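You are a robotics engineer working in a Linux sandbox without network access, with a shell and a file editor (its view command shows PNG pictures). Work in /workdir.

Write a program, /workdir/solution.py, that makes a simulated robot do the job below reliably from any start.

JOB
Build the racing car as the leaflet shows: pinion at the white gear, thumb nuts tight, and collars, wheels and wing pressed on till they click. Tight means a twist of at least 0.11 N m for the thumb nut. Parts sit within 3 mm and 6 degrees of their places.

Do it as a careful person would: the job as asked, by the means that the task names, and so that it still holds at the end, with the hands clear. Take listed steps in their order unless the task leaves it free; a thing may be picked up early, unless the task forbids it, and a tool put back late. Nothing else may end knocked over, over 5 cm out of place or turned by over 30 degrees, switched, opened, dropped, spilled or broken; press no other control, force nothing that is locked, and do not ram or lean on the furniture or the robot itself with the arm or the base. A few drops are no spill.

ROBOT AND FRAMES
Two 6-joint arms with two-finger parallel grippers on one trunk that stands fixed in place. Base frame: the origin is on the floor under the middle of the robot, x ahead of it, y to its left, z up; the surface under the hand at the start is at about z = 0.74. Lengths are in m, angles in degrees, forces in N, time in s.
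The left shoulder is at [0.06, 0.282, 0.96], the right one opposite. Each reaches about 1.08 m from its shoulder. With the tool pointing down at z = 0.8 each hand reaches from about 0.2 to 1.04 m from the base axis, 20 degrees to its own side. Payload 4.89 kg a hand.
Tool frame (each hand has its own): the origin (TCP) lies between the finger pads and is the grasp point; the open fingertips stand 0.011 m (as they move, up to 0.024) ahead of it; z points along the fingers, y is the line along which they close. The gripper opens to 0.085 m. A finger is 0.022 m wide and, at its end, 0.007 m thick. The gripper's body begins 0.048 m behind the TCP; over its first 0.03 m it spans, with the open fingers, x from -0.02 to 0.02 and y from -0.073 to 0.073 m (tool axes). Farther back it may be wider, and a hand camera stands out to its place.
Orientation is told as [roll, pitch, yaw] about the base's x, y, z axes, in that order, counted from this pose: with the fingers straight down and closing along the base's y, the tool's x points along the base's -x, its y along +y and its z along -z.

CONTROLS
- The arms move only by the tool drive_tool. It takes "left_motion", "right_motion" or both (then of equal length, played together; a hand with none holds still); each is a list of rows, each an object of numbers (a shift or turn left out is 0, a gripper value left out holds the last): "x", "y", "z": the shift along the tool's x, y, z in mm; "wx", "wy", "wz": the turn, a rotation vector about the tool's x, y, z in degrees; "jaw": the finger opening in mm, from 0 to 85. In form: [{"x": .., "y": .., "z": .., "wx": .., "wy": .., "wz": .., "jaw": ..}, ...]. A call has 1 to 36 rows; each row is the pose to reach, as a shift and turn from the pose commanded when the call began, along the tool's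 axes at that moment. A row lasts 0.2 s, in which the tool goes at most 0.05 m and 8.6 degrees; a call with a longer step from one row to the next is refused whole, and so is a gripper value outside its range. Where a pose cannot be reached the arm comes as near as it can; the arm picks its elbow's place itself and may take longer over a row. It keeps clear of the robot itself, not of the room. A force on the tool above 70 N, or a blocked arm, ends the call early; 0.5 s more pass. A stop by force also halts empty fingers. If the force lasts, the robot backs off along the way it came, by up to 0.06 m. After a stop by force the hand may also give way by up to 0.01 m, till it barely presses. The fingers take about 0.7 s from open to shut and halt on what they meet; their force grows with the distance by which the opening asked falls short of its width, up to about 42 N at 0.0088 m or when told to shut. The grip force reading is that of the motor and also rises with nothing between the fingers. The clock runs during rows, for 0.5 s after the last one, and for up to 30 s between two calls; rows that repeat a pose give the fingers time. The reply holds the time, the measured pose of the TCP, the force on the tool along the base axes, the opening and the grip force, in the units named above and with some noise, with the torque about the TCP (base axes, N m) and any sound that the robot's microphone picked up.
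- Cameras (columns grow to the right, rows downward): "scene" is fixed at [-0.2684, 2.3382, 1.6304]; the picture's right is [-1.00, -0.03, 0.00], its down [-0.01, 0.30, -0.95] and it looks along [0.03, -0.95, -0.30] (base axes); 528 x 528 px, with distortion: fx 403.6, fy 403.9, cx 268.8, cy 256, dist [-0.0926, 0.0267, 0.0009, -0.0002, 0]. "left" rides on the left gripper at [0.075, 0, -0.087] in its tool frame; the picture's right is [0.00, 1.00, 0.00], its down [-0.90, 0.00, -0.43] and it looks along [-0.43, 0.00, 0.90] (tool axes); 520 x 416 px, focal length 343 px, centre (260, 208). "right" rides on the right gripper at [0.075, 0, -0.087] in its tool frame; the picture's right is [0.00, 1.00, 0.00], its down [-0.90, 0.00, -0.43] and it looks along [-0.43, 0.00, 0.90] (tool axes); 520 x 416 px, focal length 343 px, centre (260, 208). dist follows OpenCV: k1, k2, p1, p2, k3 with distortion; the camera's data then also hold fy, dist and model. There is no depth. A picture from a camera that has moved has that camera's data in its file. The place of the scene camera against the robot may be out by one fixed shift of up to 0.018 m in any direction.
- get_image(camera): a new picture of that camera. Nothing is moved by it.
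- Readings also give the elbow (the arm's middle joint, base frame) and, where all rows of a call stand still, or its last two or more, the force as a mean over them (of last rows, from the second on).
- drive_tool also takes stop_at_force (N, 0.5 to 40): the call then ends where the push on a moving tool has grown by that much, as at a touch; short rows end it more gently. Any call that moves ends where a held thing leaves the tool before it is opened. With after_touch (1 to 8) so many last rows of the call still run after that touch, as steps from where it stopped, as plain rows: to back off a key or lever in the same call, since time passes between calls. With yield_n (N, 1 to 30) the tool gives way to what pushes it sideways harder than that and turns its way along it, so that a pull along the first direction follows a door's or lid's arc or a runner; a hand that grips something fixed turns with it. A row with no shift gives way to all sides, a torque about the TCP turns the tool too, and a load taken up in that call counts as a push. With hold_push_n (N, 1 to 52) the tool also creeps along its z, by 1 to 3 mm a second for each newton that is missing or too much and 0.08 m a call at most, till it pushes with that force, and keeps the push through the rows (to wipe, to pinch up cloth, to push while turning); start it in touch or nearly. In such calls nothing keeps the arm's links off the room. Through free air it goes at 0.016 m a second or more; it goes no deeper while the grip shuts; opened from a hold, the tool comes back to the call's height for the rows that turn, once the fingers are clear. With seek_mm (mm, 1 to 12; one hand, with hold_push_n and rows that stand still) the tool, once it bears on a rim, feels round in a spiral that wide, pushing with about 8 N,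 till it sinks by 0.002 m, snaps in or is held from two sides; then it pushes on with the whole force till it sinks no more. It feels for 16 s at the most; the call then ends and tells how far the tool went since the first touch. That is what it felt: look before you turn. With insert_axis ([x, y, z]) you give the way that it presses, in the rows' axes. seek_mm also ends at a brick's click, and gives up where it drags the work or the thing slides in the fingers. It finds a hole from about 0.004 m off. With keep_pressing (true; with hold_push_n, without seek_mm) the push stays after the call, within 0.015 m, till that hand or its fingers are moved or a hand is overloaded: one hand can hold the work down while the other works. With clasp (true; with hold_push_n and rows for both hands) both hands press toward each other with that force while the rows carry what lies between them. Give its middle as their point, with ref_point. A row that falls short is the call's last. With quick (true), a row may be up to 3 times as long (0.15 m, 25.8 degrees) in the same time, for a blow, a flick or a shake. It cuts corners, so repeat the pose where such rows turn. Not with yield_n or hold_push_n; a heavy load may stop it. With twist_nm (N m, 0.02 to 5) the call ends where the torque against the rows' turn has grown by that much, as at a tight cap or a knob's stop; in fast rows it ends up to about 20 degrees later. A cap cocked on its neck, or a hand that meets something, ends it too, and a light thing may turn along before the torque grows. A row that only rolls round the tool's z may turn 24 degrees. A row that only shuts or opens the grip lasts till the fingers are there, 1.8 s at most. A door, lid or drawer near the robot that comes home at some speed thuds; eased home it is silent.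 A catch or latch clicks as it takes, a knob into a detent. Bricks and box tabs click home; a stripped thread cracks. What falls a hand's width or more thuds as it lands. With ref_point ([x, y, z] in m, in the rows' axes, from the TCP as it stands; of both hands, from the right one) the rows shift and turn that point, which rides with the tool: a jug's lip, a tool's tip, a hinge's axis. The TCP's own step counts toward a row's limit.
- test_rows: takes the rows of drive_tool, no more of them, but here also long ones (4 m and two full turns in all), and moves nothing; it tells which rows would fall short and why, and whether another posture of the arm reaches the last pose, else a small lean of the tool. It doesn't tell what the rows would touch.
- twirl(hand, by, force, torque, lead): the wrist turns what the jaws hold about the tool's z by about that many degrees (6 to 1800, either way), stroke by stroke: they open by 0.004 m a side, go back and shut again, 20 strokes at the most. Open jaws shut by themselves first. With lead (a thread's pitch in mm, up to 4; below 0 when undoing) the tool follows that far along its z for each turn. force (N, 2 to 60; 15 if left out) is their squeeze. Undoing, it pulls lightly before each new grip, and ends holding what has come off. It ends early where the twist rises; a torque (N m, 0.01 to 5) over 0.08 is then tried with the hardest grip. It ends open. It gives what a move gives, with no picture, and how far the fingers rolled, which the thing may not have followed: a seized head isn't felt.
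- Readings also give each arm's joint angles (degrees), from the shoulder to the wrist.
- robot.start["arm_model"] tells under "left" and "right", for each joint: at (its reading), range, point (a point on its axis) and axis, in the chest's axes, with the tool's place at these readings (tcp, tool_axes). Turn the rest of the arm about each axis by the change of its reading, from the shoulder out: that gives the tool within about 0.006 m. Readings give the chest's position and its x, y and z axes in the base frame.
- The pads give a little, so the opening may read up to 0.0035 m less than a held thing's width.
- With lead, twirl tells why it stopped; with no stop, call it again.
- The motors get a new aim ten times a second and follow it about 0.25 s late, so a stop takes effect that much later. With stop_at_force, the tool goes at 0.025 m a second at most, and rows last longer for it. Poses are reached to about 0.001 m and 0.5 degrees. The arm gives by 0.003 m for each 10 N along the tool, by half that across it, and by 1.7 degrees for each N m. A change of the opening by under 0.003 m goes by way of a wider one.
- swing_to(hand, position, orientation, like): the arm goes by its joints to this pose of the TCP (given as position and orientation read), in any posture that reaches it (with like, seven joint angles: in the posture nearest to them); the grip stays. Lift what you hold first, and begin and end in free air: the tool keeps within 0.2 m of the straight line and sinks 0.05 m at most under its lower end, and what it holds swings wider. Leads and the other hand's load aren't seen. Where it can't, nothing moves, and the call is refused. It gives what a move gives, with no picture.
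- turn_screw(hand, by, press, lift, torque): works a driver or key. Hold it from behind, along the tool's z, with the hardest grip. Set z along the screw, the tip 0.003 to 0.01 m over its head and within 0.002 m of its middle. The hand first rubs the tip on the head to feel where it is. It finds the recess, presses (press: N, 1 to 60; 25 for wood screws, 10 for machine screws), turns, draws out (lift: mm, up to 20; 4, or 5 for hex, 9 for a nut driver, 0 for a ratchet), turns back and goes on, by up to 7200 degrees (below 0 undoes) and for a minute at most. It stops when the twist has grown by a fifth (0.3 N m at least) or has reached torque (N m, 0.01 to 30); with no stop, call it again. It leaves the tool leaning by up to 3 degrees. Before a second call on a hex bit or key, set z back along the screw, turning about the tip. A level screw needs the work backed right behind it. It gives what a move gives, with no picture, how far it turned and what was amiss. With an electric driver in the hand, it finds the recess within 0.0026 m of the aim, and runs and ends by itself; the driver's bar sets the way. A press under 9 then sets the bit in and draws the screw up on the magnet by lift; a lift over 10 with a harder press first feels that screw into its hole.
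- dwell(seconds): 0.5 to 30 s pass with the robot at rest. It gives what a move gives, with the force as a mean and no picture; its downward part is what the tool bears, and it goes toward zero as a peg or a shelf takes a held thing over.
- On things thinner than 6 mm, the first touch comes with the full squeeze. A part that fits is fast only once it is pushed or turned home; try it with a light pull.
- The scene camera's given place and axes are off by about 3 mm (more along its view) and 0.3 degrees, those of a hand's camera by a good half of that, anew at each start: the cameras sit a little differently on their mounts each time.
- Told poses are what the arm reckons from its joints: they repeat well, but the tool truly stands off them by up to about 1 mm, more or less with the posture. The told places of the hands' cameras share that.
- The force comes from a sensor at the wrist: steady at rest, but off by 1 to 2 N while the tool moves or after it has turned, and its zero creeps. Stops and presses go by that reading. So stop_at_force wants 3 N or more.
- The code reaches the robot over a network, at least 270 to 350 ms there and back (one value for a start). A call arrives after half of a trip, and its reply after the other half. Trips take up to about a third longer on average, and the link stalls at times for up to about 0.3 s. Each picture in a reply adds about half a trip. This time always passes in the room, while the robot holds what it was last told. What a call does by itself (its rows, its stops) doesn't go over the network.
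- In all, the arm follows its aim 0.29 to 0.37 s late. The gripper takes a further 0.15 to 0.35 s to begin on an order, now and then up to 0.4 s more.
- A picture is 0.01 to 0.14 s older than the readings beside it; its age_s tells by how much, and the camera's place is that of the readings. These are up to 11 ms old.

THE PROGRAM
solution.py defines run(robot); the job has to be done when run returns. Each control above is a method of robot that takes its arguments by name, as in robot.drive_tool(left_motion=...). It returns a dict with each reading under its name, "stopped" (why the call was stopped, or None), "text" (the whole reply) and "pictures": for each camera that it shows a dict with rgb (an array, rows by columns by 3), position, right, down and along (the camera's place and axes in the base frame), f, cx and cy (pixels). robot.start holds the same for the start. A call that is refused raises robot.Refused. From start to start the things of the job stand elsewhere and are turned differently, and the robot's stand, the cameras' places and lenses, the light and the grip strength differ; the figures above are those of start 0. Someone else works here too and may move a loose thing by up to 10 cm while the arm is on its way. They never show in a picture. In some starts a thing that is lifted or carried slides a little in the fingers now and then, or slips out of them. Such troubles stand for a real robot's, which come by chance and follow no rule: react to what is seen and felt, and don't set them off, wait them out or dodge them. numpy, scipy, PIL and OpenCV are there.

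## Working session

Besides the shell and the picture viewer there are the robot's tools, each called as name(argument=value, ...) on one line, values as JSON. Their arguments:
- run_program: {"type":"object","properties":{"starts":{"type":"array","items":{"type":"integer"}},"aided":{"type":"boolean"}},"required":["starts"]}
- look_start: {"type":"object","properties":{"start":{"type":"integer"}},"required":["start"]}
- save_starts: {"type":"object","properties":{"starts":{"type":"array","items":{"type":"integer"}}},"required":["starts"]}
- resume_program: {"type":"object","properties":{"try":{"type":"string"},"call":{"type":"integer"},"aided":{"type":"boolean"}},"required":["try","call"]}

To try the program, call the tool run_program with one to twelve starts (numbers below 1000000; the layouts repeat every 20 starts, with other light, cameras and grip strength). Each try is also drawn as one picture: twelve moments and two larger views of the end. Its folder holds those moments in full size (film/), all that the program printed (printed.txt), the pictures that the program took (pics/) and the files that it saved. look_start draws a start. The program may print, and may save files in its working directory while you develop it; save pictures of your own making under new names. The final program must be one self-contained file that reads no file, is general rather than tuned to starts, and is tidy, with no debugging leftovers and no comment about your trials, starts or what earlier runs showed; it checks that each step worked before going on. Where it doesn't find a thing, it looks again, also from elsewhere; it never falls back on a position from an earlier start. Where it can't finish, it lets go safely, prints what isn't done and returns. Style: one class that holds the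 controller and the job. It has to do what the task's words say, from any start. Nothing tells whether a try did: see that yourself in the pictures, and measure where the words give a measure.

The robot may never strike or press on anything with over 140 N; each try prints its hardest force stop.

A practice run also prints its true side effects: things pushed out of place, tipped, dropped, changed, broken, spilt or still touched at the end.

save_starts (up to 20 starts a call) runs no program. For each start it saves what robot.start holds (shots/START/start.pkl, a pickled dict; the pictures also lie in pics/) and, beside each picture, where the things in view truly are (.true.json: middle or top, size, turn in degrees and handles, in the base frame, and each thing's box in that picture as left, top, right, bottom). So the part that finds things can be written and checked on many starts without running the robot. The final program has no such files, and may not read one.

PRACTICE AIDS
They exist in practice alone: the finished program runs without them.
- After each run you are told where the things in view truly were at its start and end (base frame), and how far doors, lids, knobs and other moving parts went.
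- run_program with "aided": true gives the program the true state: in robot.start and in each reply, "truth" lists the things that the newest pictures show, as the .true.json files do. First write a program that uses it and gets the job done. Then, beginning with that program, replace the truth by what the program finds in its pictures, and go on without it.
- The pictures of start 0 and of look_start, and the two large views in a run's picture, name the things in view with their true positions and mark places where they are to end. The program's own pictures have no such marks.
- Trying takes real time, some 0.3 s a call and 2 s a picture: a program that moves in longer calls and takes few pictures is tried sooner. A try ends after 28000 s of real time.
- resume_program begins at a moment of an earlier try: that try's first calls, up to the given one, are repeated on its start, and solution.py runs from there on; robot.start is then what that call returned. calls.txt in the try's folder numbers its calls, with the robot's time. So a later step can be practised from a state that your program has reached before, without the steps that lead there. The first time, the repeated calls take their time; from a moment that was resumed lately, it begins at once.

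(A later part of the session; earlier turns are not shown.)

```bash
cd /workdir; cat src/a_geo.py src/b_models.py
```

```text
"""Builds the 1:12 racing car of the leaflet with two arms and their hand cameras.

Lengths are in mm and angles in degrees.  A pose is a 4 x 4 matrix.  The car's frame has
its origin on top of the chassis plate, x towards the white gear, y to the rear, z up.
"""
import functools
import heapq
import itertools
from types import SimpleNamespace

import cv2
import numpy as np
from scipy.spatial import ConvexHull
from scipy.spatial.transform import Rotation

HANDS = ("left", "right")
EX, EY, EZ = np.eye(3)


# ---------------------------------------------------------------- poses

def shift(x=0.0, y=0.0, z=0.0):
    pose = np.eye(4)
    pose[:3, 3] = x, y, z
    return pose


def turn(x=0.0, y=0.0, z=0.0):
    """The turn by the rotation vector (x, y, z)."""
    pose = np.eye(4)
    pose[:3, :3] = cv2.Rodrigues(np.radians([x, y, z]))[0]
    return pose


def inverse(pose):
    out = np.eye(4)
    out[:3, :3] = pose[:3, :3].T
    out[:3, 3] = -pose[:3, 3] @ pose[:3, :3]
    return out


def apply(pose, points):
    return points @ pose[:3, :3].T + pose[:3, 3]


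def rotation_vector(pose):
    return Rotation.from_matrix(pose[:3, :3]).as_rotvec(degrees=True)


def gap(a, b):
    """Distance and angle between two poses."""
    cosine = (np.sum(a[:3, :3] * b[:3, :3]) - 1) / 2
    return np.linalg.norm(a[:3, 3] - b[:3, 3]), np.degrees(np.arccos(np.clip(cosine, -1, 1)))


def between(a, b, step, swing):
    """Evenly spaced poses after a, up to and including b."""
    length, angle = gap(a, b)
    count = int(np.ceil(max(length / step, angle / swing, 1)))
    move = inverse(a) @ b
    vector = rotation_vector(move)
    return [a @ shift(*(move[:3, 3] * k / count)) @ turn(*(vector * k / count))
            for k in range(1, count + 1)]


def heading(vector):
    return np.degrees(np.arctan2(vector[1], vector[0]))


# ---------------------------------------------------------------- solid models

def box(xs, ys, zs, colour):
    return np.array(list(itertools.product(xs, ys, zs)), float), colour


def prism(outline, axis, ends, colour):
    """A convex outline in the two other axes, drawn out along one axis."""
    return np.vstack([np.insert(np.array(outline, float), axis, end, 1) for end in ends]), colour


def lathe(centre, axis, profile, colour):
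    """A convex body of revolution; the profile lists (place along the axis, radius)."""
    sides = 32 if max(radius for _, radius in profile) > 5 else 16
    angles = np.arange(sides) * 2 * np.pi / sides
    circle = np.c_[np.cos(angles), np.sin(angles)] * (1 + 1.6 / sides ** 2)
    return np.vstack([np.insert(centre + radius * circle, axis, at, 1)
                      for at, radius in profile]), colour


def rod(centre, radius, axis, ends, colour):
    return lathe(centre, axis, [(end, radius) for end in ends], colour)


def rounded(half_x, half_y, radius):
    return [((half_x - radius + radius * np.cos(a)) * sx, (half_y - radius + radius * np.sin(a)) * sy)
            for a in np.linspace(0, np.pi / 2, 5) for sx in (-1, 1) for sy in (-1, 1)]


def mirrored(*solids, axis=0):
    flip = 1 - 2 * np.eye(3)[axis]
    return [(points * side, colour) for points, colour in solids for side in (1, flip)]


def make_shape(*solids, spacing=2.0):
    """A union of coloured convex solids, with samples of its edges and of its skin."""
    hulls = [ConvexHull(points) for points, _ in solids]
    planes = [np.unique(hull.equations.round(5), axis=0) for hull in hulls]
    shape = SimpleNamespace(solids=[points for points, _ in solids],
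                            colours=np.array([colour for _, colour in solids]),
                            planes=np.vstack(planes).astype(np.float32),
                            first_plane=np.cumsum([0] + [len(p) for p in planes[:-1]]))
    shape.corners = np.vstack(shape.solids)
    shape.radius = np.linalg.norm(shape.corners, axis=1).max()
    sample_edges(shape, hulls, spacing)
    sample_skin(shape, hulls, spacing * 1.5)
    shape.points = np.vstack([shape.skin, shape.edge[shape.edge_sharp], shape.corners])
    return shape


def sample_edges(shape, hulls, spacing):
    rows = []
    for index, hull in enumerate(hulls):
        for face, corner in itertools.product(range(len(hull.simplices)), range(3)):
            other = hull.neighbors[face, corner]
            normals = hull.equations[[face, other], :3]
            if other < face or normals[0] @ normals[1] > 0.9999:
                continue
            a, b = hull.points[np.delete(hull.simplices[face], corner)]
            length = np.linalg.norm(b - a)
            count = max(1, int(length / spacing))
            rows += [[*(a + (b - a) * (k + 0.5) / count), *((b - a) / length), *normals.ravel(), index]
                     for k in range(count)]
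    rows = np.array(rows)
    alike = shape.colours[rows[:, 12].astype(int), None] == shape.colours
    across = 0.2 * (rows[:, 6:9] - rows[:, 9:12])
    flush = np.minimum(depths(shape, rows[:, :3] + across), depths(shape, rows[:, :3] - across)) < -0.02
    rows = rows[~(flush & alike).any(1)]
    shape.edge, shape.edge_along, shape.side_a, shape.side_b = np.split(rows[:, :12], 4, axis=1)
    shape.edge_sharp = np.sum(shape.side_a * shape.side_b, 1) < 0.6


def sample_skin(shape, hulls, spacing):
    faces = np.vstack([hull.points[hull.simplices] for hull in hulls])
    normals = np.vstack([hull.equations[:, :3] for hull in hulls])
    owner = np.repeat(np.arange(len(hulls)), [len(hull.simplices) for hull in hulls])
    sides = faces[:, 1:] - faces[:, :1]
    area = np.cumsum(np.linalg.norm(np.cross(sides[:, 0], sides[:, 1]), axis=1) / 2)
    chosen = np.searchsorted(area, np.arange(0.5, area[-1] / spacing ** 2) * spacing ** 2)
    mix = np.arange(len(chosen))[:, None] * [0.7549, 0.5698] % 1
    mix = np.where(mix.sum(1, keepdims=True) > 1, 1 - mix, mix)
    points = faces[chosen, 0] + np.einsum("nk,nkd->nd", mix, sides[chosen])
    outside = distance(shape, points + 0.03 * normals[chosen]) > 0
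    shape.skin, shape.skin_normal = points[outside], normals[chosen][outside]
    shape.skin_colour = shape.colours[owner[chosen][outside]]


def depths(shape, points):
    """For each point and solid, how far the point lies outside the solid's faces."""
    heights = points.astype(np.float32) @ shape.planes[:, :3].T + shape.planes[:, 3]
    return np.maximum.reduceat(heights, shape.first_plane, axis=1)


def distance(shape, points):
    return depths(shape, points).min(1)


def lowest(shape, pose):
    return apply(pose, shape.corners)[:, 2].min()


def hides(shape, points, eye, grow=-0.04):
    """Which points the shape, grown by so much, hides from the eye."""
    normals, offsets = shape.planes[:, :3], shape.planes[:, 3] - np.float32(grow)
    near = points.astype(np.float32) @ normals.T + offsets
    slope = near - (normals @ eye.astype(np.float32) + offsets)
    cut = near / np.where(np.abs(slope) < 1e-6, np.float32(1e-6), slope)
    enter = np.maximum.reduceat(np.where(slope > -1e-6, cut, 0), shape.first_plane, axis=1)
    leave = np.minimum.reduceat(np.where(slope > -1e-6, 1, cut), shape.first_plane, axis=1)
    return (np.maximum(enter, 0) < np.minimum(leave, 1)).any(1)


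def thinned(index, most):
    return index if len(index) <= most else index[np.linspace(0, len(index) - 1, most).astype(int)]


def edges_seen(shape, eye, most):
    """Indices of edge samples that show from the eye, and which of them are outline."""
    sight = eye - shape.edge
    front_a, front_b = (np.einsum("nd,nd->n", sight, side) > 0 for side in (shape.side_a, shape.side_b))
    outline = front_a != front_b
    index = thinned(np.flatnonzero(outline | (front_a & shape.edge_sharp)), most)
    index = index[~hides(shape, shape.edge[index], eye)]
    return index, outline[index]


def skin_seen(shape, eye, most):
    sight = eye - shape.skin
    facing = np.einsum("nd,nd->n", sight, shape.skin_normal) > 0.3 * np.linalg.norm(sight, axis=1)
    index = thinned(np.flatnonzero(facing & (shape.skin_colour != ANY)), most)
    return index[~hides(shape, shape.skin[index], eye)]


# ---------------------------------------------------------------- the kit

(BLACK, GREY, WHITE, SHADED_WHITE, RED, ORANGE, BRASS, YELLOW, GREEN, CYAN, BLUE, PURPLE,
 BENCH, BLUE_MAT, GREEN_MAT, ANY) = range(16)

TABLE_Z = 740.0
PLATE_Z = 767.7


def rim(x, y, half_x, half_y, wall, height, colour):
    xs, ys = (x - half_x - wall, x + half_x + wall), (y - half_y - wall, y + half_y + wall)
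    return [box((xs[0], xs[0] + wall), ys, (0, height), colour),
            box((xs[1] - wall, xs[1]), ys, (0, height), colour),
            box(xs, (ys[0], ys[0] + wall), (0, height), colour),
            box(xs, (ys[1] - wall, ys[1]), (0, height), colour)]


def both_sides(outline, middle=0.0):
    return [(middle + side * a, b) for a, b in outline for side in (-1, 1)]


CHASSIS = make_shape(
    prism(both_sides([(30, -79.7), (42, -65.8), (42, 120), (14, 136)]), 2, (-2.2, 0), GREY),
    box((-30, 30), (-136, -70), (-2.2, 0), GREY),
    box((-62, 62), (0, 52), (-2.2, 0), GREY),
    *rim(0, -60, 18.8, 8.8, 2.2, 6.3, ORANGE),
    *rim(-20.8, -24, 13.8, 10.8, 2.0, 3.5, GREY),
    *rim(20.8, -24, 16.8, 14.8, 2.0, 3.5, GREY),
    *mirrored(
        box((47.3, 50.5), (14.3, 37.7), (0, 5.2), ORANGE),
        box((22, 40), (50.2, 52), (0, 5.2), ORANGE),
        box((22, 40), (0, 1.8), (0, 5.2), ORANGE),
        box((25.5, 28.5), (68, 86), (0, 10.6), ORANGE),
        prism(both_sides([(13.7, 0), (13.7, 12), (11.2, 21.9), (5, 25.4)], 105), 0, (40, 45), ORANGE),
        rod((55, 26), 2.4, 2, (0, 32.7), ANY),
        lathe((22, -122), 2, [(0, 3), (36.6, 3), (37.6, 2.2)], WHITE),
        prism([(14, -103), (14, -79), (53, -87), (53, -95)], 2, (0, 4), BLACK),
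        prism([(20, 4), (26, 4), (49, 16), (49, 22), (20, 7)], 1, (-94.5, -87.5), BLACK),
        box((48, 55.5), (-95.8, -86.2), (3, 21.7), BLACK),
        rod((51.5, -91), 2.3, 2, (21.7, 29), ANY),
        rod((-91, 15), 2.6, 0, (55.5, 70.7), ANY),
        rod((105, 15), 2.6, 0, (45, 60), ANY)),
    *[prism([(80 + side * y, z) for y, z in [(7, 0), (7, 2), (20, 12.2), (20, 0)]], 0, (-21, 21), ORANGE)
      for side in (-1, 1)],
    box((-21, 21), (71, 89), (0, 2), ORANGE),
    rod((105, 15), 3, 0, (-40, 40), BLACK),
    rod((105, 15), 17.8, 0, (29.4, 35.6), WHITE),
    box((-6.7, 6.7), (121.7, 134.7), (0, 42), BLACK),
    box((-4, 4), (124.2, 132.2), (42, 52.2), ANY),
    spacing=3.0)

STAND = make_shape(box((-62, 62), (-29, 81), (-28, -24), WHITE), box((-52, 52), (-11, 63), (-24, 6), WHITE), spacing=8.0)
LEAFLETS = make_shape(*[prism([(176, -28), (184, 0), (325, 244), (355, 244), (390, -28)], 0, ends, WHITE)
                        for ends in ((-236, 236), (490, 700))], spacing=12.0)
CHOCK = make_shape(box((-24, 24), (-16, 16), (-25, -19), WHITE), spacing=4.0)


def wheel_shape(half):
    return make_shape(lathe((0, 0), 0, [(-half, 20.4), (1.5 - half, 21.9), (half - 1.5, 21.9), (half, 20.4)], BLACK),
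                      rod((0, 0), 17.6, 0, (-half - 0.1, half + 0.1), YELLOW))


SHAPES = dict(
    motor=make_shape(
        *mirrored(rod((0, 0), 17.85, 0, (17.5, 24), BLACK)),
        rod((0, 0), 17.85, 0, (-17.5, 17.5), PURPLE),
        rod((0, 0), 6.7, 0, (29.4, 35.4), BRASS)),
    controller=make_shape(
        prism(rounded(16, 14, 1.5), 2, (-10, 3), BLUE),
        prism(rounded(12.5, 12.5, 2), 2, (3, 10.2), BLACK), spacing=1.5),
    receiver=make_shape(
        prism(rounded(12.9, 9.9, 1.5), 2, (-7.3, 7.3), GREEN),
        box((-6.7, 7), (-5.7, 1.8), (7, 7.4), ANY),
        *[box((x - 1.9, x + 1.9), (4.6, 8.4), (7, 7.4), ANY) for x in (-7.5, -2.5, 2.5, 7.5)], spacing=1.5),
    servo=make_shape(
        box((-17.6, 17.6), (-7.6, 7.6), (-13, -5.6), BLACK),
        box((-17.6, 17.6), (-7.6, 7.6), (-5.6, 6), RED),
        box((-17.6, 17.6), (-7.6, 7.6), (6, 12.9), BLACK),
        prism(np.add(rounded(4, 9.1, 3.5), (8.8, -4.8)), 2, (15.3, 17.5), WHITE), spacing=1.5),
    battery=make_shape(
        prism(rounded(46.6, 23.6, 2.5), 2, (-9, 8.9), SHADED_WHITE),
        prism(rounded(46.4, 23.4, 2.5), 2, (8, 9), WHITE)),
    brace=make_shape(
        prism(rounded(64, 8, 5.2), 2, (-2.5, 2.3), RED),
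        prism(rounded(21.9, 6.9, 2.5), 2, (2.3, 8.5), RED),
        *mirrored(rod((55, 0), 3, 2, (-2.6, 2.4), ANY))),
    nut=make_shape(rod((0, 0), 8.15, 2, (-5, 5), BRASS), rod((0, 0), 2.6, 2, (-5.1, 5.1), ANY), spacing=1.0),
    bumper=make_shape(
        prism(rounded(48, 14, 8), 2, (-7.4, 7.4), GREY),
        *mirrored(rod((22, 0), 3.5, 2, (-7.5, 7.5), BLACK))),
    collar=make_shape(rod((0, 0), 6.9, 2, (-4.1, 4.1), CYAN), rod((0, 0), 3.6, 2, (-4.2, 4.2), ANY), spacing=1.0),
    narrow=wheel_shape(12.9),
    wide=wheel_shape(18.9),
    wing=make_shape(
        *mirrored(prism([(-17.3, -13), (17.3, -13), (17.3, 13), (13, 13), (-17.3, 7.2)], 0, (55, 57), WHITE)),
        prism([(-16, 3.5), (-16, 1.5), (3, 3), (3, 5)], 0, (-55, 55), RED),
        prism([(14.6, 10.9), (14.6, 8.9), (3, 3), (3, 5)], 0, (-55, 55), RED),
        box((-6.6, 6.6), (-7, 6.2), (-12.8, 3), ANY)),
)


# ---------------------------------------------------------------- the robot

OPEN = 85
CAMERA = shift(75, 0, -87) @ turn(y=-25.48) @ turn(z=90)


def tip_depth(jaw):
    """How far the fingertips stand ahead of the TCP at this opening."""
    return np.sqrt(57.2 ** 2 - (jaw / 2 - 6) ** 2) - 32.7


def finger_solids(inner, tip):
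    pad = [(x, z + tip - 20) for x, z in rounded(10.9, 20, 4.6) if z > 0] + both_sides([(11.05, tip - 37.5)])
    back = np.add([(5, -6), (11.7, -6), (13.7, -11), (13.7, -36), (5, -36)], (inner, tip))
    return mirrored(prism(pad, 1, (inner, inner + 6.7), BLACK), prism(back, 0, (-6.65, 6.65), BLACK), axis=1)


@functools.lru_cache(maxsize=None)
def gripper_shape(jaw):
    inner, tip = jaw / 2, tip_depth(jaw)
    linkage = [(inner + 1, tip - 37), (inner + 14, tip - 37), (inner + 32, tip - 48), (62 + 0.13 * jaw, -78),
               (50, -100), (12, -100), (inner, tip - 52)]
    return make_shape(*finger_solids(inner, tip),
                      *mirrored(prism(linkage, 0, (-13.5, 13.5), BLACK), axis=1),
                      box((-20, 20), (-inner - 14, inner + 14), (-80, tip - 50), BLACK),
                      prism(rounded(40, 44, 30), 2, (-300, -76), BLACK),
                      box((-56, 97), (-24, 24), (-122, -85), BLACK), spacing=8.0)


OPEN_FINGERS = make_shape(*finger_solids(42.86, 11.43), spacing=1.5)
```

```bash
cd /workdir; cat src/c_vision.py
```

```text
# ---------------------------------------------------------------- pictures

# Each colour, against the bench's own: log red/green, log blue/green, the range of its
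# saturation (as a factor on these two), its spread, and the range of its log brightness.
PALETTE = np.array([
    (-0.03, 0.10, 0.3, 1.6, 0.13, -4.0, -0.75),  # BLACK
    (0.00, 0.07, 0.3, 1.5, 0.09, -1.7, -0.35),   # GREY
    (-0.03, 0.06, 0.0, 1.8, 0.10, -0.7, 1.0),    # WHITE
    (0.00, 0.03, -1.0, 1.8, 0.11, -1.2, 1.0),    # SHADED_WHITE
    (1.20, -0.14, 0.5, 1.3, 0.16, -1.3, 0.7),    # RED
    (0.66, -0.92, 0.5, 1.6, 0.20, -1.3, 0.6),    # ORANGE
    (0.13, -0.54, 0.5, 1.5, 0.11, -1.3, 0.7),    # BRASS
    (0.12, -1.55, 0.5, 1.6, 0.20, -1.5, 0.2),    # YELLOW
    (-0.65, -0.19, 0.5, 1.8, 0.13, -1.3, 0.5),   # GREEN
    (-0.80, 0.30, 0.7, 1.8, 0.12, -1.1, 0.6),    # CYAN
    (-0.55, 0.47, 0.6, 1.7, 0.11, -1.3, 0.3),    # BLUE
    (0.52, 0.92, 0.5, 1.3, 0.17, -1.2, 0.6),     # PURPLE
    (-0.02, 0.02, -1.5, 1.5, 0.06, -0.4, 0.5),   # BENCH
    (-0.31, 0.17, 0.7, 1.3, 0.06, -0.7, 0.4),    # BLUE_MAT
    (-0.38, -0.10, 0.7, 1.3, 0.06, -0.6, 0.4),   # GREEN_MAT
], np.float32)
DIRECTIONS = 8
NEUTRAL = 90


def likeness(tints, colours):
    """How well, from 0 to 1, tints (log red/green, log blue/green, log brightness) suit colours."""
    a, b, value = np.moveaxis(tints, -1, 0)
    to_a, to_b, pale, vivid, spread, dark, bright = np.moveaxis(PALETTE[colours], -1, 0)
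    saturation = np.clip((a * to_a + b * to_b) / (to_a ** 2 + to_b ** 2), pale, vivid)
    off_hue = ((a - saturation * to_a) ** 2 + (b - saturation * to_b) ** 2) / spread ** 2
    return np.exp(-0.5 * (off_hue + ((value - np.clip(value, dark, bright)) / 0.15) ** 2))


def bench_white(pictures):
    """The bench's colour for one camera: the common tint that has the blue mat's beside it."""
    pixels = np.vstack([cv2.blur(picture["rgb"], (3, 3))[:250:2, ::2].reshape(-1, 3) for picture in pictures]) + 1.0
    a, b = np.log(pixels[:, ::2] / pixels[:, 1:2]).T
    counts = cv2.GaussianBlur(np.histogram2d(a, b, 100, [(-1, 1)] * 2)[0], (0, 0), 2.5) + 1
    both = counts * np.roll(counts, (20, -11), (0, 1))
    bench_a, bench_b = np.array(np.unravel_index(both.argmax(), both.shape)) * 0.02 - 0.99
    bench = pixels[np.hypot(a - bench_a, b - bench_b) < 0.08]
    return np.median(bench[bench[:, 1] >= 0.6 * np.percentile(bench[:, 1], 85)], 0).astype(np.float32)


def make_view(picture, tool, mount, jaw, white):
    """A hand camera's picture with its pose, its tints and the pixels that the gripper leaves free."""
    tone = cv2.GaussianBlur(picture["rgb"].astype(np.float32), (0, 0), 0.6) / white
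    logs = np.log(np.where(picture["rgb"] > 243, tone.max(2, keepdims=True), tone) + 0.04)
    view = SimpleNamespace(pose=tool @ mount, focal=picture["f"], tone=tone,
                           centre=np.array([picture["cx"], picture["cy"]]) - 0.5,
                           tints=np.dstack([logs[..., ::2] - logs[..., 1:2], logs.max(2)]),
                           free=np.zeros(tone.shape[:2], np.uint8), maps=None)
    view.free[3:-3, 3:-3] = 1
    for solid in gripper_shape(round(jaw)).solids[:6]:
        outline = silhouette(view, apply(tool, solid))
        cv2.fillConvexPoly(view.free, outline, 0)
        cv2.polylines(view.free, [outline], True, 0, 6)
    return view


def project(view, points):
    """Pixels of points, and the points in the camera's frame."""
    local = (points - view.pose[:3, 3]) @ view.pose[:3, :3]
    return local[..., :2] / np.maximum(local[..., 2:], 5) * view.focal + view.centre, local


def silhouette(view, points):
    return cv2.convexHull(np.clip(project(view, points)[0], -20000, 20000).round().astype(np.int32))


def ground(view, pixels, height):
    """Where the rays of these pixels meet a level."""
    rays = np.insert((pixels - view.centre) / view.focal, 2, 1, axis=-1) @ view.pose[:3, :3].T
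    return view.pose[:3, 3] + rays * (height - view.pose[2, 3]) / np.minimum(rays[..., 2:], -0.05)


def pixel_index(view, pixels):
    rows, columns = view.free.shape
    return (np.clip(pixels[..., 1] + 0.5, 0, rows - 1).astype(np.int32),
            np.clip(pixels[..., 0] + 0.5, 0, columns - 1).astype(np.int32))


def unhidden(points, eye, others):
    """Which points none of the other (shape, pose) pairs hides from the eye."""
    seen = np.ones(len(points), bool)
    rays = (points - eye) / np.linalg.norm(points - eye, axis=1, keepdims=True)
    for shape, pose in others:
        towards = pose[:3, 3] - eye
        near = np.flatnonzero(seen & (towards @ towards - (rays @ towards) ** 2 < (shape.radius + 1) ** 2))
        if len(near):
            back = inverse(pose)
            seen[near] = ~hides(shape, apply(back, points[near] - 1.5 * rays[near]), apply(back, eye), 0.6)
    return seen


def in_sight(view, points, others):
    """Which points lie in the picture, behind neither the gripper nor other things."""
    seen = view.free[pixel_index(view, project(view, points)[0])] > 0
    seen[seen] = unhidden(points[seen], view.pose[:3, 3], others)
    return seen


def visible_edges(view, shape, pose, others):
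    """Indices of the edge samples in sight, which are outline, and their share of all that face the eye."""
    index, outline = edges_seen(shape, apply(inverse(pose), view.pose[:3, 3]), 1500)
    seen = in_sight(view, apply(pose, shape.edge[index]), others)
    return index[seen], outline[seen], seen.sum() / max(len(seen), 1)


def edge_normals(view, local, along):
    normals = np.cross(local, along @ view.pose[:3, :3])[:, :2]
    return normals / (np.linalg.norm(normals, axis=1, keepdims=True) + 1e-9)


def match_edges(view, shape, pose, index, reach):
    """Looks across each model edge for the picture's edge.

    Gives the offsets in pixels, their weights, and how the offsets change as the points move.
    """
    pixels, local = project(view, apply(pose, shape.edge[index]))
    normals = edge_normals(view, local, shape.edge_along[index] @ pose[:3, :3].T)
    steps = np.arange(-reach - 1, reach + 1.01, 0.5)
    across = pixels[:, None] + steps[:, None] * normals[:, None]
    profile = sum(cv2.remap(view.tone, (across + side * normals[:, None, ::-1] * [1, -1]).astype(np.float32),
                            None, cv2.INTER_CUBIC, borderMode=cv2.BORDER_REPLICATE) for side in (-1, 0, 1)) / 3
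    slope = np.linalg.norm(profile[:, 2:] - profile[:, :-2], axis=2)
    before, peak, after = slope[:, :-2], slope[:, 1:-1], slope[:, 2:]
    offsets = steps[2:-2] + np.clip(0.25 * (before - after) / np.minimum(before - 2 * peak + after, -1e-6), -1, 1)
    weights = ((peak > before) & (peak >= after)) * peak ** 2 / (peak ** 2 + 0.07 ** 2)
    best = np.arange(len(index)), np.argmax(weights * np.sqrt(peak) * np.exp(-(offsets / reach) ** 2), 1)
    change = np.c_[normals, -np.sum(normals * local[:, :2], 1) / local[:, 2]] * view.focal / local[:, 2:]
    return offsets[best], weights[best], change @ view.pose[:3, :3].T


def fit(views, shape, pose, spread, others=(), axes=np.eye(4), reach=3):
    """Moves a pose till the shape's edges lie on those of the pictures.

    The spread tells how far it may shift along, and turn about, each of the axes.
    """
    stiffness = 1 / (np.array(spread, float) + 1e-4) ** 2
    frame, moved = axes[:3, :3], np.zeros(6)
    for stage, search in enumerate((reach, reach, max(reach // 2, 2), 2, 2, 1.5, 1.5)):
        if stage in (0, 3):
            sights = [(view, visible_edges(view, shape, pose, others)[0]) for view in views]
        normal, gradient = np.diag(stiffness), -stiffness * moved
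        for view, index in sights:
            if len(index) > 8:
                offsets, weights, change = match_edges(view, shape, pose, index, search)
                weights = weights / (1 + (offsets / (0.4 * search)) ** 2) ** 2 * min(1, 60 / len(index))
                levers = np.radians(np.cross(shape.edge[index] @ pose[:3, :3].T, change))
                jacobian = np.c_[change @ frame, levers @ frame]
                normal = normal + jacobian.T @ (jacobian * weights[:, None])
                gradient = gradient + jacobian.T @ (weights * offsets)
        step = np.linalg.solve(normal, gradient)
        moved += step
        pose = shift(*(pose[:3, 3] + frame @ step[:3])) @ turn(*(frame @ step[3:])) @ shift(*-pose[:3, 3]) @ pose
    return pose


def agreement(view, shape, pose, others=()):
    """How well, from 0 to 1, a picture shows the shape's edges and colours there, and the share in sight."""
    index, outline, share = visible_edges(view, shape, pose, others)
    skin = skin_seen(shape, apply(inverse(pose), view.pose[:3, 3]), 400)
    skin = skin[in_sight(view, apply(pose, shape.skin[skin]), others)]
    if len(index) < 12 or len(skin) < 8:
        return 0.0, 0.0
    offsets, weights, _ = match_edges(view, shape, pose, index, 2)
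    slack = 0.8 + 0.4 * view.focal / np.linalg.norm(pose[:3, 3] - view.pose[:3, 3])
    edges = np.average(weights * np.exp(-(offsets / slack) ** 2), weights=np.where(outline, 1, 0.4))
    colours = shape.skin_colour[skin]
    like = likeness(view.tints[pixel_index(view, project(view, apply(pose, shape.skin[skin]))[0])], colours)
    return edges * np.average(like, weights=np.bincount(colours)[colours] ** -0.5), share


def verdict(views, shape, pose, others=()):
    """The agreement over all pictures, with more say for those that show much of it from near."""
    scores, says = [0.0], [0.05]
    for view in views:
        score, share = agreement(view, shape, pose, others)
        scores.append(score)
        says.append(share ** 2 * 450 / np.linalg.norm(pose[:3, 3] - view.pose[:3, 3]))
    return np.average(scores, weights=says)


def find_mount(pictures):
    """The camera's true pose on the gripper, from where its pictures show the open fingers."""
    blend = {**pictures[0], "rgb": np.mean([picture["rgb"] for picture in pictures], 0)}
    view = make_view(blend, np.eye(4), CAMERA, OPEN, np.float32(170))
    view.free[:] = 1
    view.free[378:] = view.free[318:, :108] = view.free[318:, -108:] = 0
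    index, outline, _ = visible_edges(view, OPEN_FINGERS, np.eye(4), ())
    rim_only = SimpleNamespace(**{**vars(OPEN_FINGERS), "edge_sharp": False})
    index = index[outline]
    local = project(view, rim_only.edge[index])[1]
    normals = edge_normals(view, local, rim_only.edge_along[index])
    outward = (rim_only.side_a + rim_only.side_b)[index] @ CAMERA[:3, :3]
    normals *= np.sign(np.sum(np.cross(local, rim_only.edge_along[index] @ CAMERA[:3, :3]) * outward, 1))[:, None]
    trials = np.mgrid[-4.5:4.6:0.5, -4.5:4.6:0.5, -9:9.1].reshape(3, -1).T @ CAMERA[:3, :3].T
    pixels = project(view, rim_only.edge[index] + trials[:, None])[0]
    outside, inside = (cv2.remap(view.tints[..., 2], (pixels + side * normals).astype(np.float32), None,
                                 cv2.INTER_LINEAR) for side in (1.5, -1.5))
    rough = shift(*trials[np.mean(outside - inside, 1).argmax()])
    return inverse(fit([view], rim_only, rough, (2, 2, 2, 0.15, 0.15, 0.15))) @ CAMERA


def cue_maps(view):
    """One map for each colour, then one for each direction of edges."""
    if view.maps is None:
        maps = [cv2.GaussianBlur(likeness(view.tints, colour), (0, 0), 1.0) for colour in range(ANY)]
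        by_column, by_row = (cv2.Sobel(view.tone, -1, *order) / 8 for order in ((1, 0), (0, 1)))
        for angle in np.arange(DIRECTIONS) * np.pi / DIRECTIONS:
            cos, sin = np.float32([np.cos(angle), np.sin(angle)])
            slope = np.maximum(np.linalg.norm(cos * by_column + sin * by_row, axis=2)
                               - np.linalg.norm(cos * by_row - sin * by_column, axis=2), 0)
            maps.append(cv2.GaussianBlur(slope / (slope + 0.1), (0, 0), 1.0) * 1.4)
        view.maps = np.where(view.free > 0, np.minimum(maps, 1) * 255, NEUTRAL).astype(np.uint8)
    return view.maps


def sweep(view, shape, pose, shifts):
    """The best of many shifts of one pose by the picture's cue maps, as (score, pose)."""
    eye, maps = apply(inverse(pose), view.pose[:3, 3]), cue_maps(view)
    (index, outline), skin = edges_seen(shape, eye, 160), skin_seen(shape, eye, 120)
    if not len(index) or not len(skin):
        return 0.0, pose
    edge, colours = apply(pose, shape.edge[index]), shape.skin_colour[skin]
    normals = edge_normals(view, project(view, edge)[1], shape.edge_along[index] @ pose[:3, :3].T)
    directions = ANY + np.round(heading(normals.T) / 180 * DIRECTIONS).astype(int) % DIRECTIONS
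    scores = 1.0
    for points, layers, weights in ((edge, directions, np.where(outline, 1, 0.4)),
                                    (apply(pose, shape.skin[skin]), colours, np.bincount(colours)[colours] ** -0.5)):
        rows, columns = pixel_index(view, project(view, points + shifts[:, None])[0])
        scores = scores * (maps[layers, rows, columns] @ weights) / (255 * weights.sum())
    return scores.max(), shift(*shifts[scores.argmax()]) @ pose


def level_grid(half, step):
    steps = np.arange(-round(half / step), round(half / step) + 1) * step
    return np.array([(x, y, 0.0) for x in steps for y in steps if np.hypot(x, y) <= half + step / 2])


def blobs(view, colour, height, others):
    """Patches of a colour that no known thing explains, as (place on that level, area)."""
    maps = cue_maps(view)
    if colour == WHITE:
        print_marks = cv2.morphologyEx(view.tints[..., 2], cv2.MORPH_BLACKHAT, np.ones((7, 7)))
        paper = cv2.medianBlur(np.maximum(maps[WHITE], maps[BENCH]), 11) > 150
        patches = cv2.GaussianBlur(np.float32((print_marks > 0.1) & paper), (0, 0), 4) > 0.17
    else:
        patches = (maps[colour] > 90) & (maps[colour] > maps[BENCH:ANY].max(0))
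    patches = cv2.morphologyEx(patches * view.free, cv2.MORPH_CLOSE, np.ones((3, 3)))
    for shape, pose in others:
        for solid in shape.solids:
            outline = silhouette(view, apply(pose, solid))
            cv2.fillConvexPoly(patches, outline, 0)
            cv2.polylines(patches, [outline], True, 0, 3)
    patches = cv2.morphologyEx(patches, cv2.MORPH_OPEN, np.ones((5, 5) if colour <= WHITE else (2, 2)))
    _, _, stats, middles = cv2.connectedComponentsWithStats(patches)
    places = ground(view, middles[1:], height)
    return zip(places, stats[1:, cv2.CC_STAT_AREA] * (project(view, places)[1][:, 2] / view.focal) ** 2)


def on_bench(place):
    return 230 < place[0] < 1070 and -800 < place[1] < 600


def find_car(views):
    """The best pose of the chassis and its score; the search starts from the orange motor cradle."""
    best, tried = (0.0, None), []
    seeds = [(area, place, view) for view in views for place, area in blobs(view, ORANGE, PLATE_Z + 6, ())
             if 700 < area < 4500 and on_bench(place)]
    for _, place, view in sorted(seeds, key=lambda seed: abs(seed[0] - 1900)):
        if sum(np.linalg.norm(place - other) < 40 for other in tried) >= 2:
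            continue
        tried.append(place)
        rough = [sweep(view, CHASSIS, shift(*place) @ turn(z=yaw) @ shift(0, -80, -6), level_grid(20, 4))
                 for yaw in range(0, 360, 5)]
        pose = max(rough, key=first)[1]
        pose = max((sweep(view, CHASSIS, pose @ turn(z=yaw), level_grid(4.5, 1.5)) for yaw in range(-2, 3)), key=first)[1]
        for reach in (5, 3):
            pose = fit(views, CHASSIS, pose, (5, 5, 0.3, 0, 0, 2), reach=reach)
        best = max(best, (verdict(views, CHASSIS, pose), pose), key=first)
    return best


def first(pair):
    return pair[0]


def veiled(view, place, radius, others):
    """The view with neutral cues wherever other things hide the level around a place."""
    middle, local = project(view, place)
    half = int(min(radius * view.focal / max(local[2], 50), 200))
    pixels = (middle + np.mgrid[-half:half:2, -half:half:2].reshape(2, -1).T).round()
    hidden = np.zeros_like(view.free)
    hidden[pixel_index(view, pixels)] = ~unhidden(ground(view, pixels, place[2]), view.pose[:3, 3], others)
    maps = np.where(cv2.dilate(hidden, np.ones((5, 5))), np.uint8(NEUTRAL), cue_maps(view))
    return SimpleNamespace(**{**vars(view), "maps": maps})


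def poses_near(views, view, shape, rests, place, others):
    """The likeliest poses, with their scores, of a shape that rests on the bench near a place in one view."""
    view = veiled(view, place, shape.radius + 25, others)
    step = max(2.2 * np.linalg.norm(place - view.pose[:3, 3]) / view.focal, 0.04 * shape.radius)
    swing = min(np.degrees(1.6 * step / shape.radius), 15)
    grid = level_grid(min(0.5 * shape.radius + 6, 24), step)
    rough = [(*sweep(view, shape, shift(*place[:2]) @ turn(z=yaw) @ rest, grid), period)
             for rest, period in rests for yaw in np.arange(0, period or 1, swing)]
    found = []
    while rough and len(found) < 2 + len(rests):
        score, start, period = max(rough, key=first)
        rough = [other for other in rough if other[0] > 0.7 * score
                 and (gap(other[1], start)[1] > 25 or abs(other[1][2, 3] - start[2, 3]) > 1)]
        pose = fit(views, shape, start, (4, 4, 0, 0, 0, 8 if period else 0), others, reach=4)
        found.append((verdict(views, shape, pose, others), pose))
    return found


def find_parts(views, kind, rests, others, wanted):
    """Poses, with their scores, in which parts of a kind are lying on the bench."""
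    found, shape = [], kind.shape
    height = np.mean([rest[2, 3] for rest, _ in rests])
    seeds = [(place, view) for view in views for colour in kind.keys
             for place, area in blobs(view, colour, height, others)
             if kind.area[0] < area < kind.area[1] and on_bench(place) and wanted(place)]
    tried = []
    for place, view in sorted(seeds, key=lambda seed: np.linalg.norm(seed[0] - seed[1].pose[:3, 3])):
        sure = [pose[:3, 3] for score, pose in found if score > 1.5 * kind.least]
        if sum(np.linalg.norm(place - other) < 0.4 * shape.radius + 5 for other in tried + 2 * sure) < 4:
            tried.append(place)
            found += poses_near(views, view, shape, rests, place, others)
    return credible(found, kind, others)


def credible(found, kind, others):
    return [(score, pose) for score, pose in found
            if score > kind.least and not any(overlap(kind.shape, pose, *other) for other in others)]


def resemblance(view, maps, shape, rotations, places):
    """For many poses, roughly how well the cue maps of a view suit the shape."""
    def cues(points, layers):
        pixels = project(view, points @ rotations.transpose(0, 2, 1) + places[:, None])[0]
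        return maps[(layers, *pixel_index(view, pixels))] / 255

    def facing(points, normals):
        return eyes @ normals.T > np.sum(points * normals, 1)

    eyes = np.einsum("nij,ni->nj", rotations, view.pose[:3, 3] - places)
    skin = thinned(np.flatnonzero(shape.skin_colour != ANY), 160)
    colours = shape.skin_colour[skin]
    shown = facing(shape.skin[skin], shape.skin_normal[skin]) * np.bincount(colours)[colours] ** -0.5
    edge = thinned(np.flatnonzero(np.sum(shape.side_a * shape.side_b, 1) < 0.8), 160)
    outline = facing(shape.edge[edge], shape.side_a[edge]) != facing(shape.edge[edge], shape.side_b[edge])
    normals = np.cross(shape.edge[edge] - eyes[:, None], shape.edge_along[edge]) @ (view.pose[:3, :3].T @ rotations).mT
    directions = ANY + np.round(heading(normals.T).T / 180 * DIRECTIONS).astype(int) % DIRECTIONS
    return (np.average(cues(shape.skin[skin], colours), 1, shown + 1e-6)
            * (0.15 + np.average(cues(shape.edge[edge], directions), 1, outline + 1e-6)))


def find_askew(views, kind, place, others):
    """Poses, with their scores, of a part that has come to lie near a place, on the car or against anything else."""
    shape, maps, random = kind.shape, [], np.random.default_rng(0)
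    for view in views:
        maps.append(cue_maps(view).copy())
        for other, pose in others:
            for solid, colour in zip(other.solids, other.colours):
                if colour != ANY:
                    cv2.fillConvexPoly(maps[-1][colour], silhouette(view, apply(pose, solid)), NEUTRAL)
        maps[-1] = np.minimum(maps[-1], cue_maps(view))

    def scored(rotations, places):
        return sum(resemblance(*pair, shape, rotations, places) for pair in zip(views, maps))

    count = 20000
    lies = np.array([rest[:3, :3] for rest, _ in kind.rests[:1] * 4 + ON_SIDES + ON_TOP])
    rotations = Rotation.from_rotvec(np.outer(random.uniform(0, 2 * np.pi, count), EZ)).as_matrix() @ random.choice(lies, count)
    places = np.c_[random.normal(place[:2], 45, (count, 2)), random.uniform(TABLE_Z + 4, PLATE_Z + 55, count)]
    scores = np.concatenate([scored(*batch) for batch in zip(np.split(rotations, 20), np.split(places, 20))])
    for count, step in ((1200, 5), (500, 3.5), (250, 2), (120, 1)):
        best = np.argsort(-scores)[:count]
        rotations, places, scores = rotations[best], places[best], scores[best]
        for _ in range(25):
            turned = Rotation.from_rotvec(random.normal(0, step / shape.radius, (count, 3)) * 1.5).as_matrix() @ rotations
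            moved = places + random.normal(0, 0.5 * step, (count, 3))
            new = scored(turned, moved)
            better = new > scores
            rotations[better], places[better], scores[better] = turned[better], moved[better], new[better]
    starts, found = [], []
    for index in np.argsort(-scores):
        start = shift(*places[index])
        start[:3, :3] = rotations[index]
        if len(starts) < 12 and all(np.hypot(*gap(start, other)) > 15 for other in starts):
            starts.append(start)
            pose = fit(views, shape, fit(views, shape, start, (3, 3, 3, 8, 8, 8), others, reach=5), (1, 1, 1, 4, 4, 4), others)
            found.append((verdict(views, shape, pose, others), pose))
    return credible(found, kind, others)


def has_axle_hole(view, face):
    """Whether the middle of a wheel's face looks much rougher than the rest of it."""
    disc = level_grid(11, 0.5)[:, ::-1]
    brightness = np.log(view.tone[pixel_index(view, project(view, apply(face, disc))[0])].sum(1) + 0.1)
    _, y, z = disc.T
    middle, around = np.hypot(y, z) < 3.5, np.hypot(y, z) > 6
    terms = np.c_[np.ones(len(y)), y, z, y * y, y * z, z * z]
    rough = (brightness - terms @ np.linalg.lstsq(terms[around], brightness[around], rcond=None)[0]) ** 2
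    return np.sqrt(rough[middle].mean() / (rough[around].mean() + 0.015 ** 2)) > 2.8


def has_print(view, face):
    return view.tints[pixel_index(view, project(view, apply(face, level_grid(15, 1)))[0])][:, 2].std() > 0.06


def facing_right(views, kind, pose, expected, others):
    """The pose, turned over if the views show the part's mark on the other one of two like faces."""
    normal, has_mark = kind.mark
    votes = 0.1 * normal @ pose[:3, :3].T @ expected[:3, :3] @ normal
    for view in views:
        eye = apply(inverse(pose), view.pose[:3, 3])
        side, reach = np.sign(eye @ normal), np.linalg.norm(eye)
        if abs(eye @ normal) - 15 > 0.25 * reach and visible_edges(view, kind.shape, pose, others)[2] > 0.8:
            face = pose @ shift(*(side * normal * np.max(kind.shape.corners @ normal)))
            votes += (side if has_mark(view, face) else -side) * 300 / reach
    return pose if votes > 0 else pose @ turn(y=180)


def find_in_hand(view, shape, tool, in_hand):
    """The pose of a held part in the tool's frame; it may have slid or turned between the pads."""
    expected = tool @ in_hand
    steady = fit([view], shape, expected, (1, 0.4, 0.4, 0.3, 1, 0.5), axes=tool, reach=4)
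    slides = (level_grid(12, 1)[:, [0, 2, 1]] + 5 * EZ) @ tool[:3, :3].T
    pivot = tool @ shift(*in_hand[:3, 3])
    rough = max((sweep(view, shape, pivot @ turn(y=angle) @ inverse(pivot) @ expected, slides)
                 for angle in range(-24, 25, 3)), key=first)[1]
    slid = fit([view], shape, rough, (2, 0.4, 2, 0.3, 4, 0.5), axes=tool, reach=4)
    has_slid = agreement(view, shape, slid)[0] > 1.1 * agreement(view, shape, steady)[0] + 0.02
    return inverse(tool) @ (slid if has_slid else steady)


def overlap(shape, pose, other_shape, other_pose):
    inner = 0.9 * shape.skin[shape.skin_colour != ANY]
    return (gap(pose, other_pose)[0] < shape.radius + other_shape.radius
            and np.mean(distance(other_shape, apply(inverse(other_pose) @ pose, inner)) < 0) > 0.03)
```

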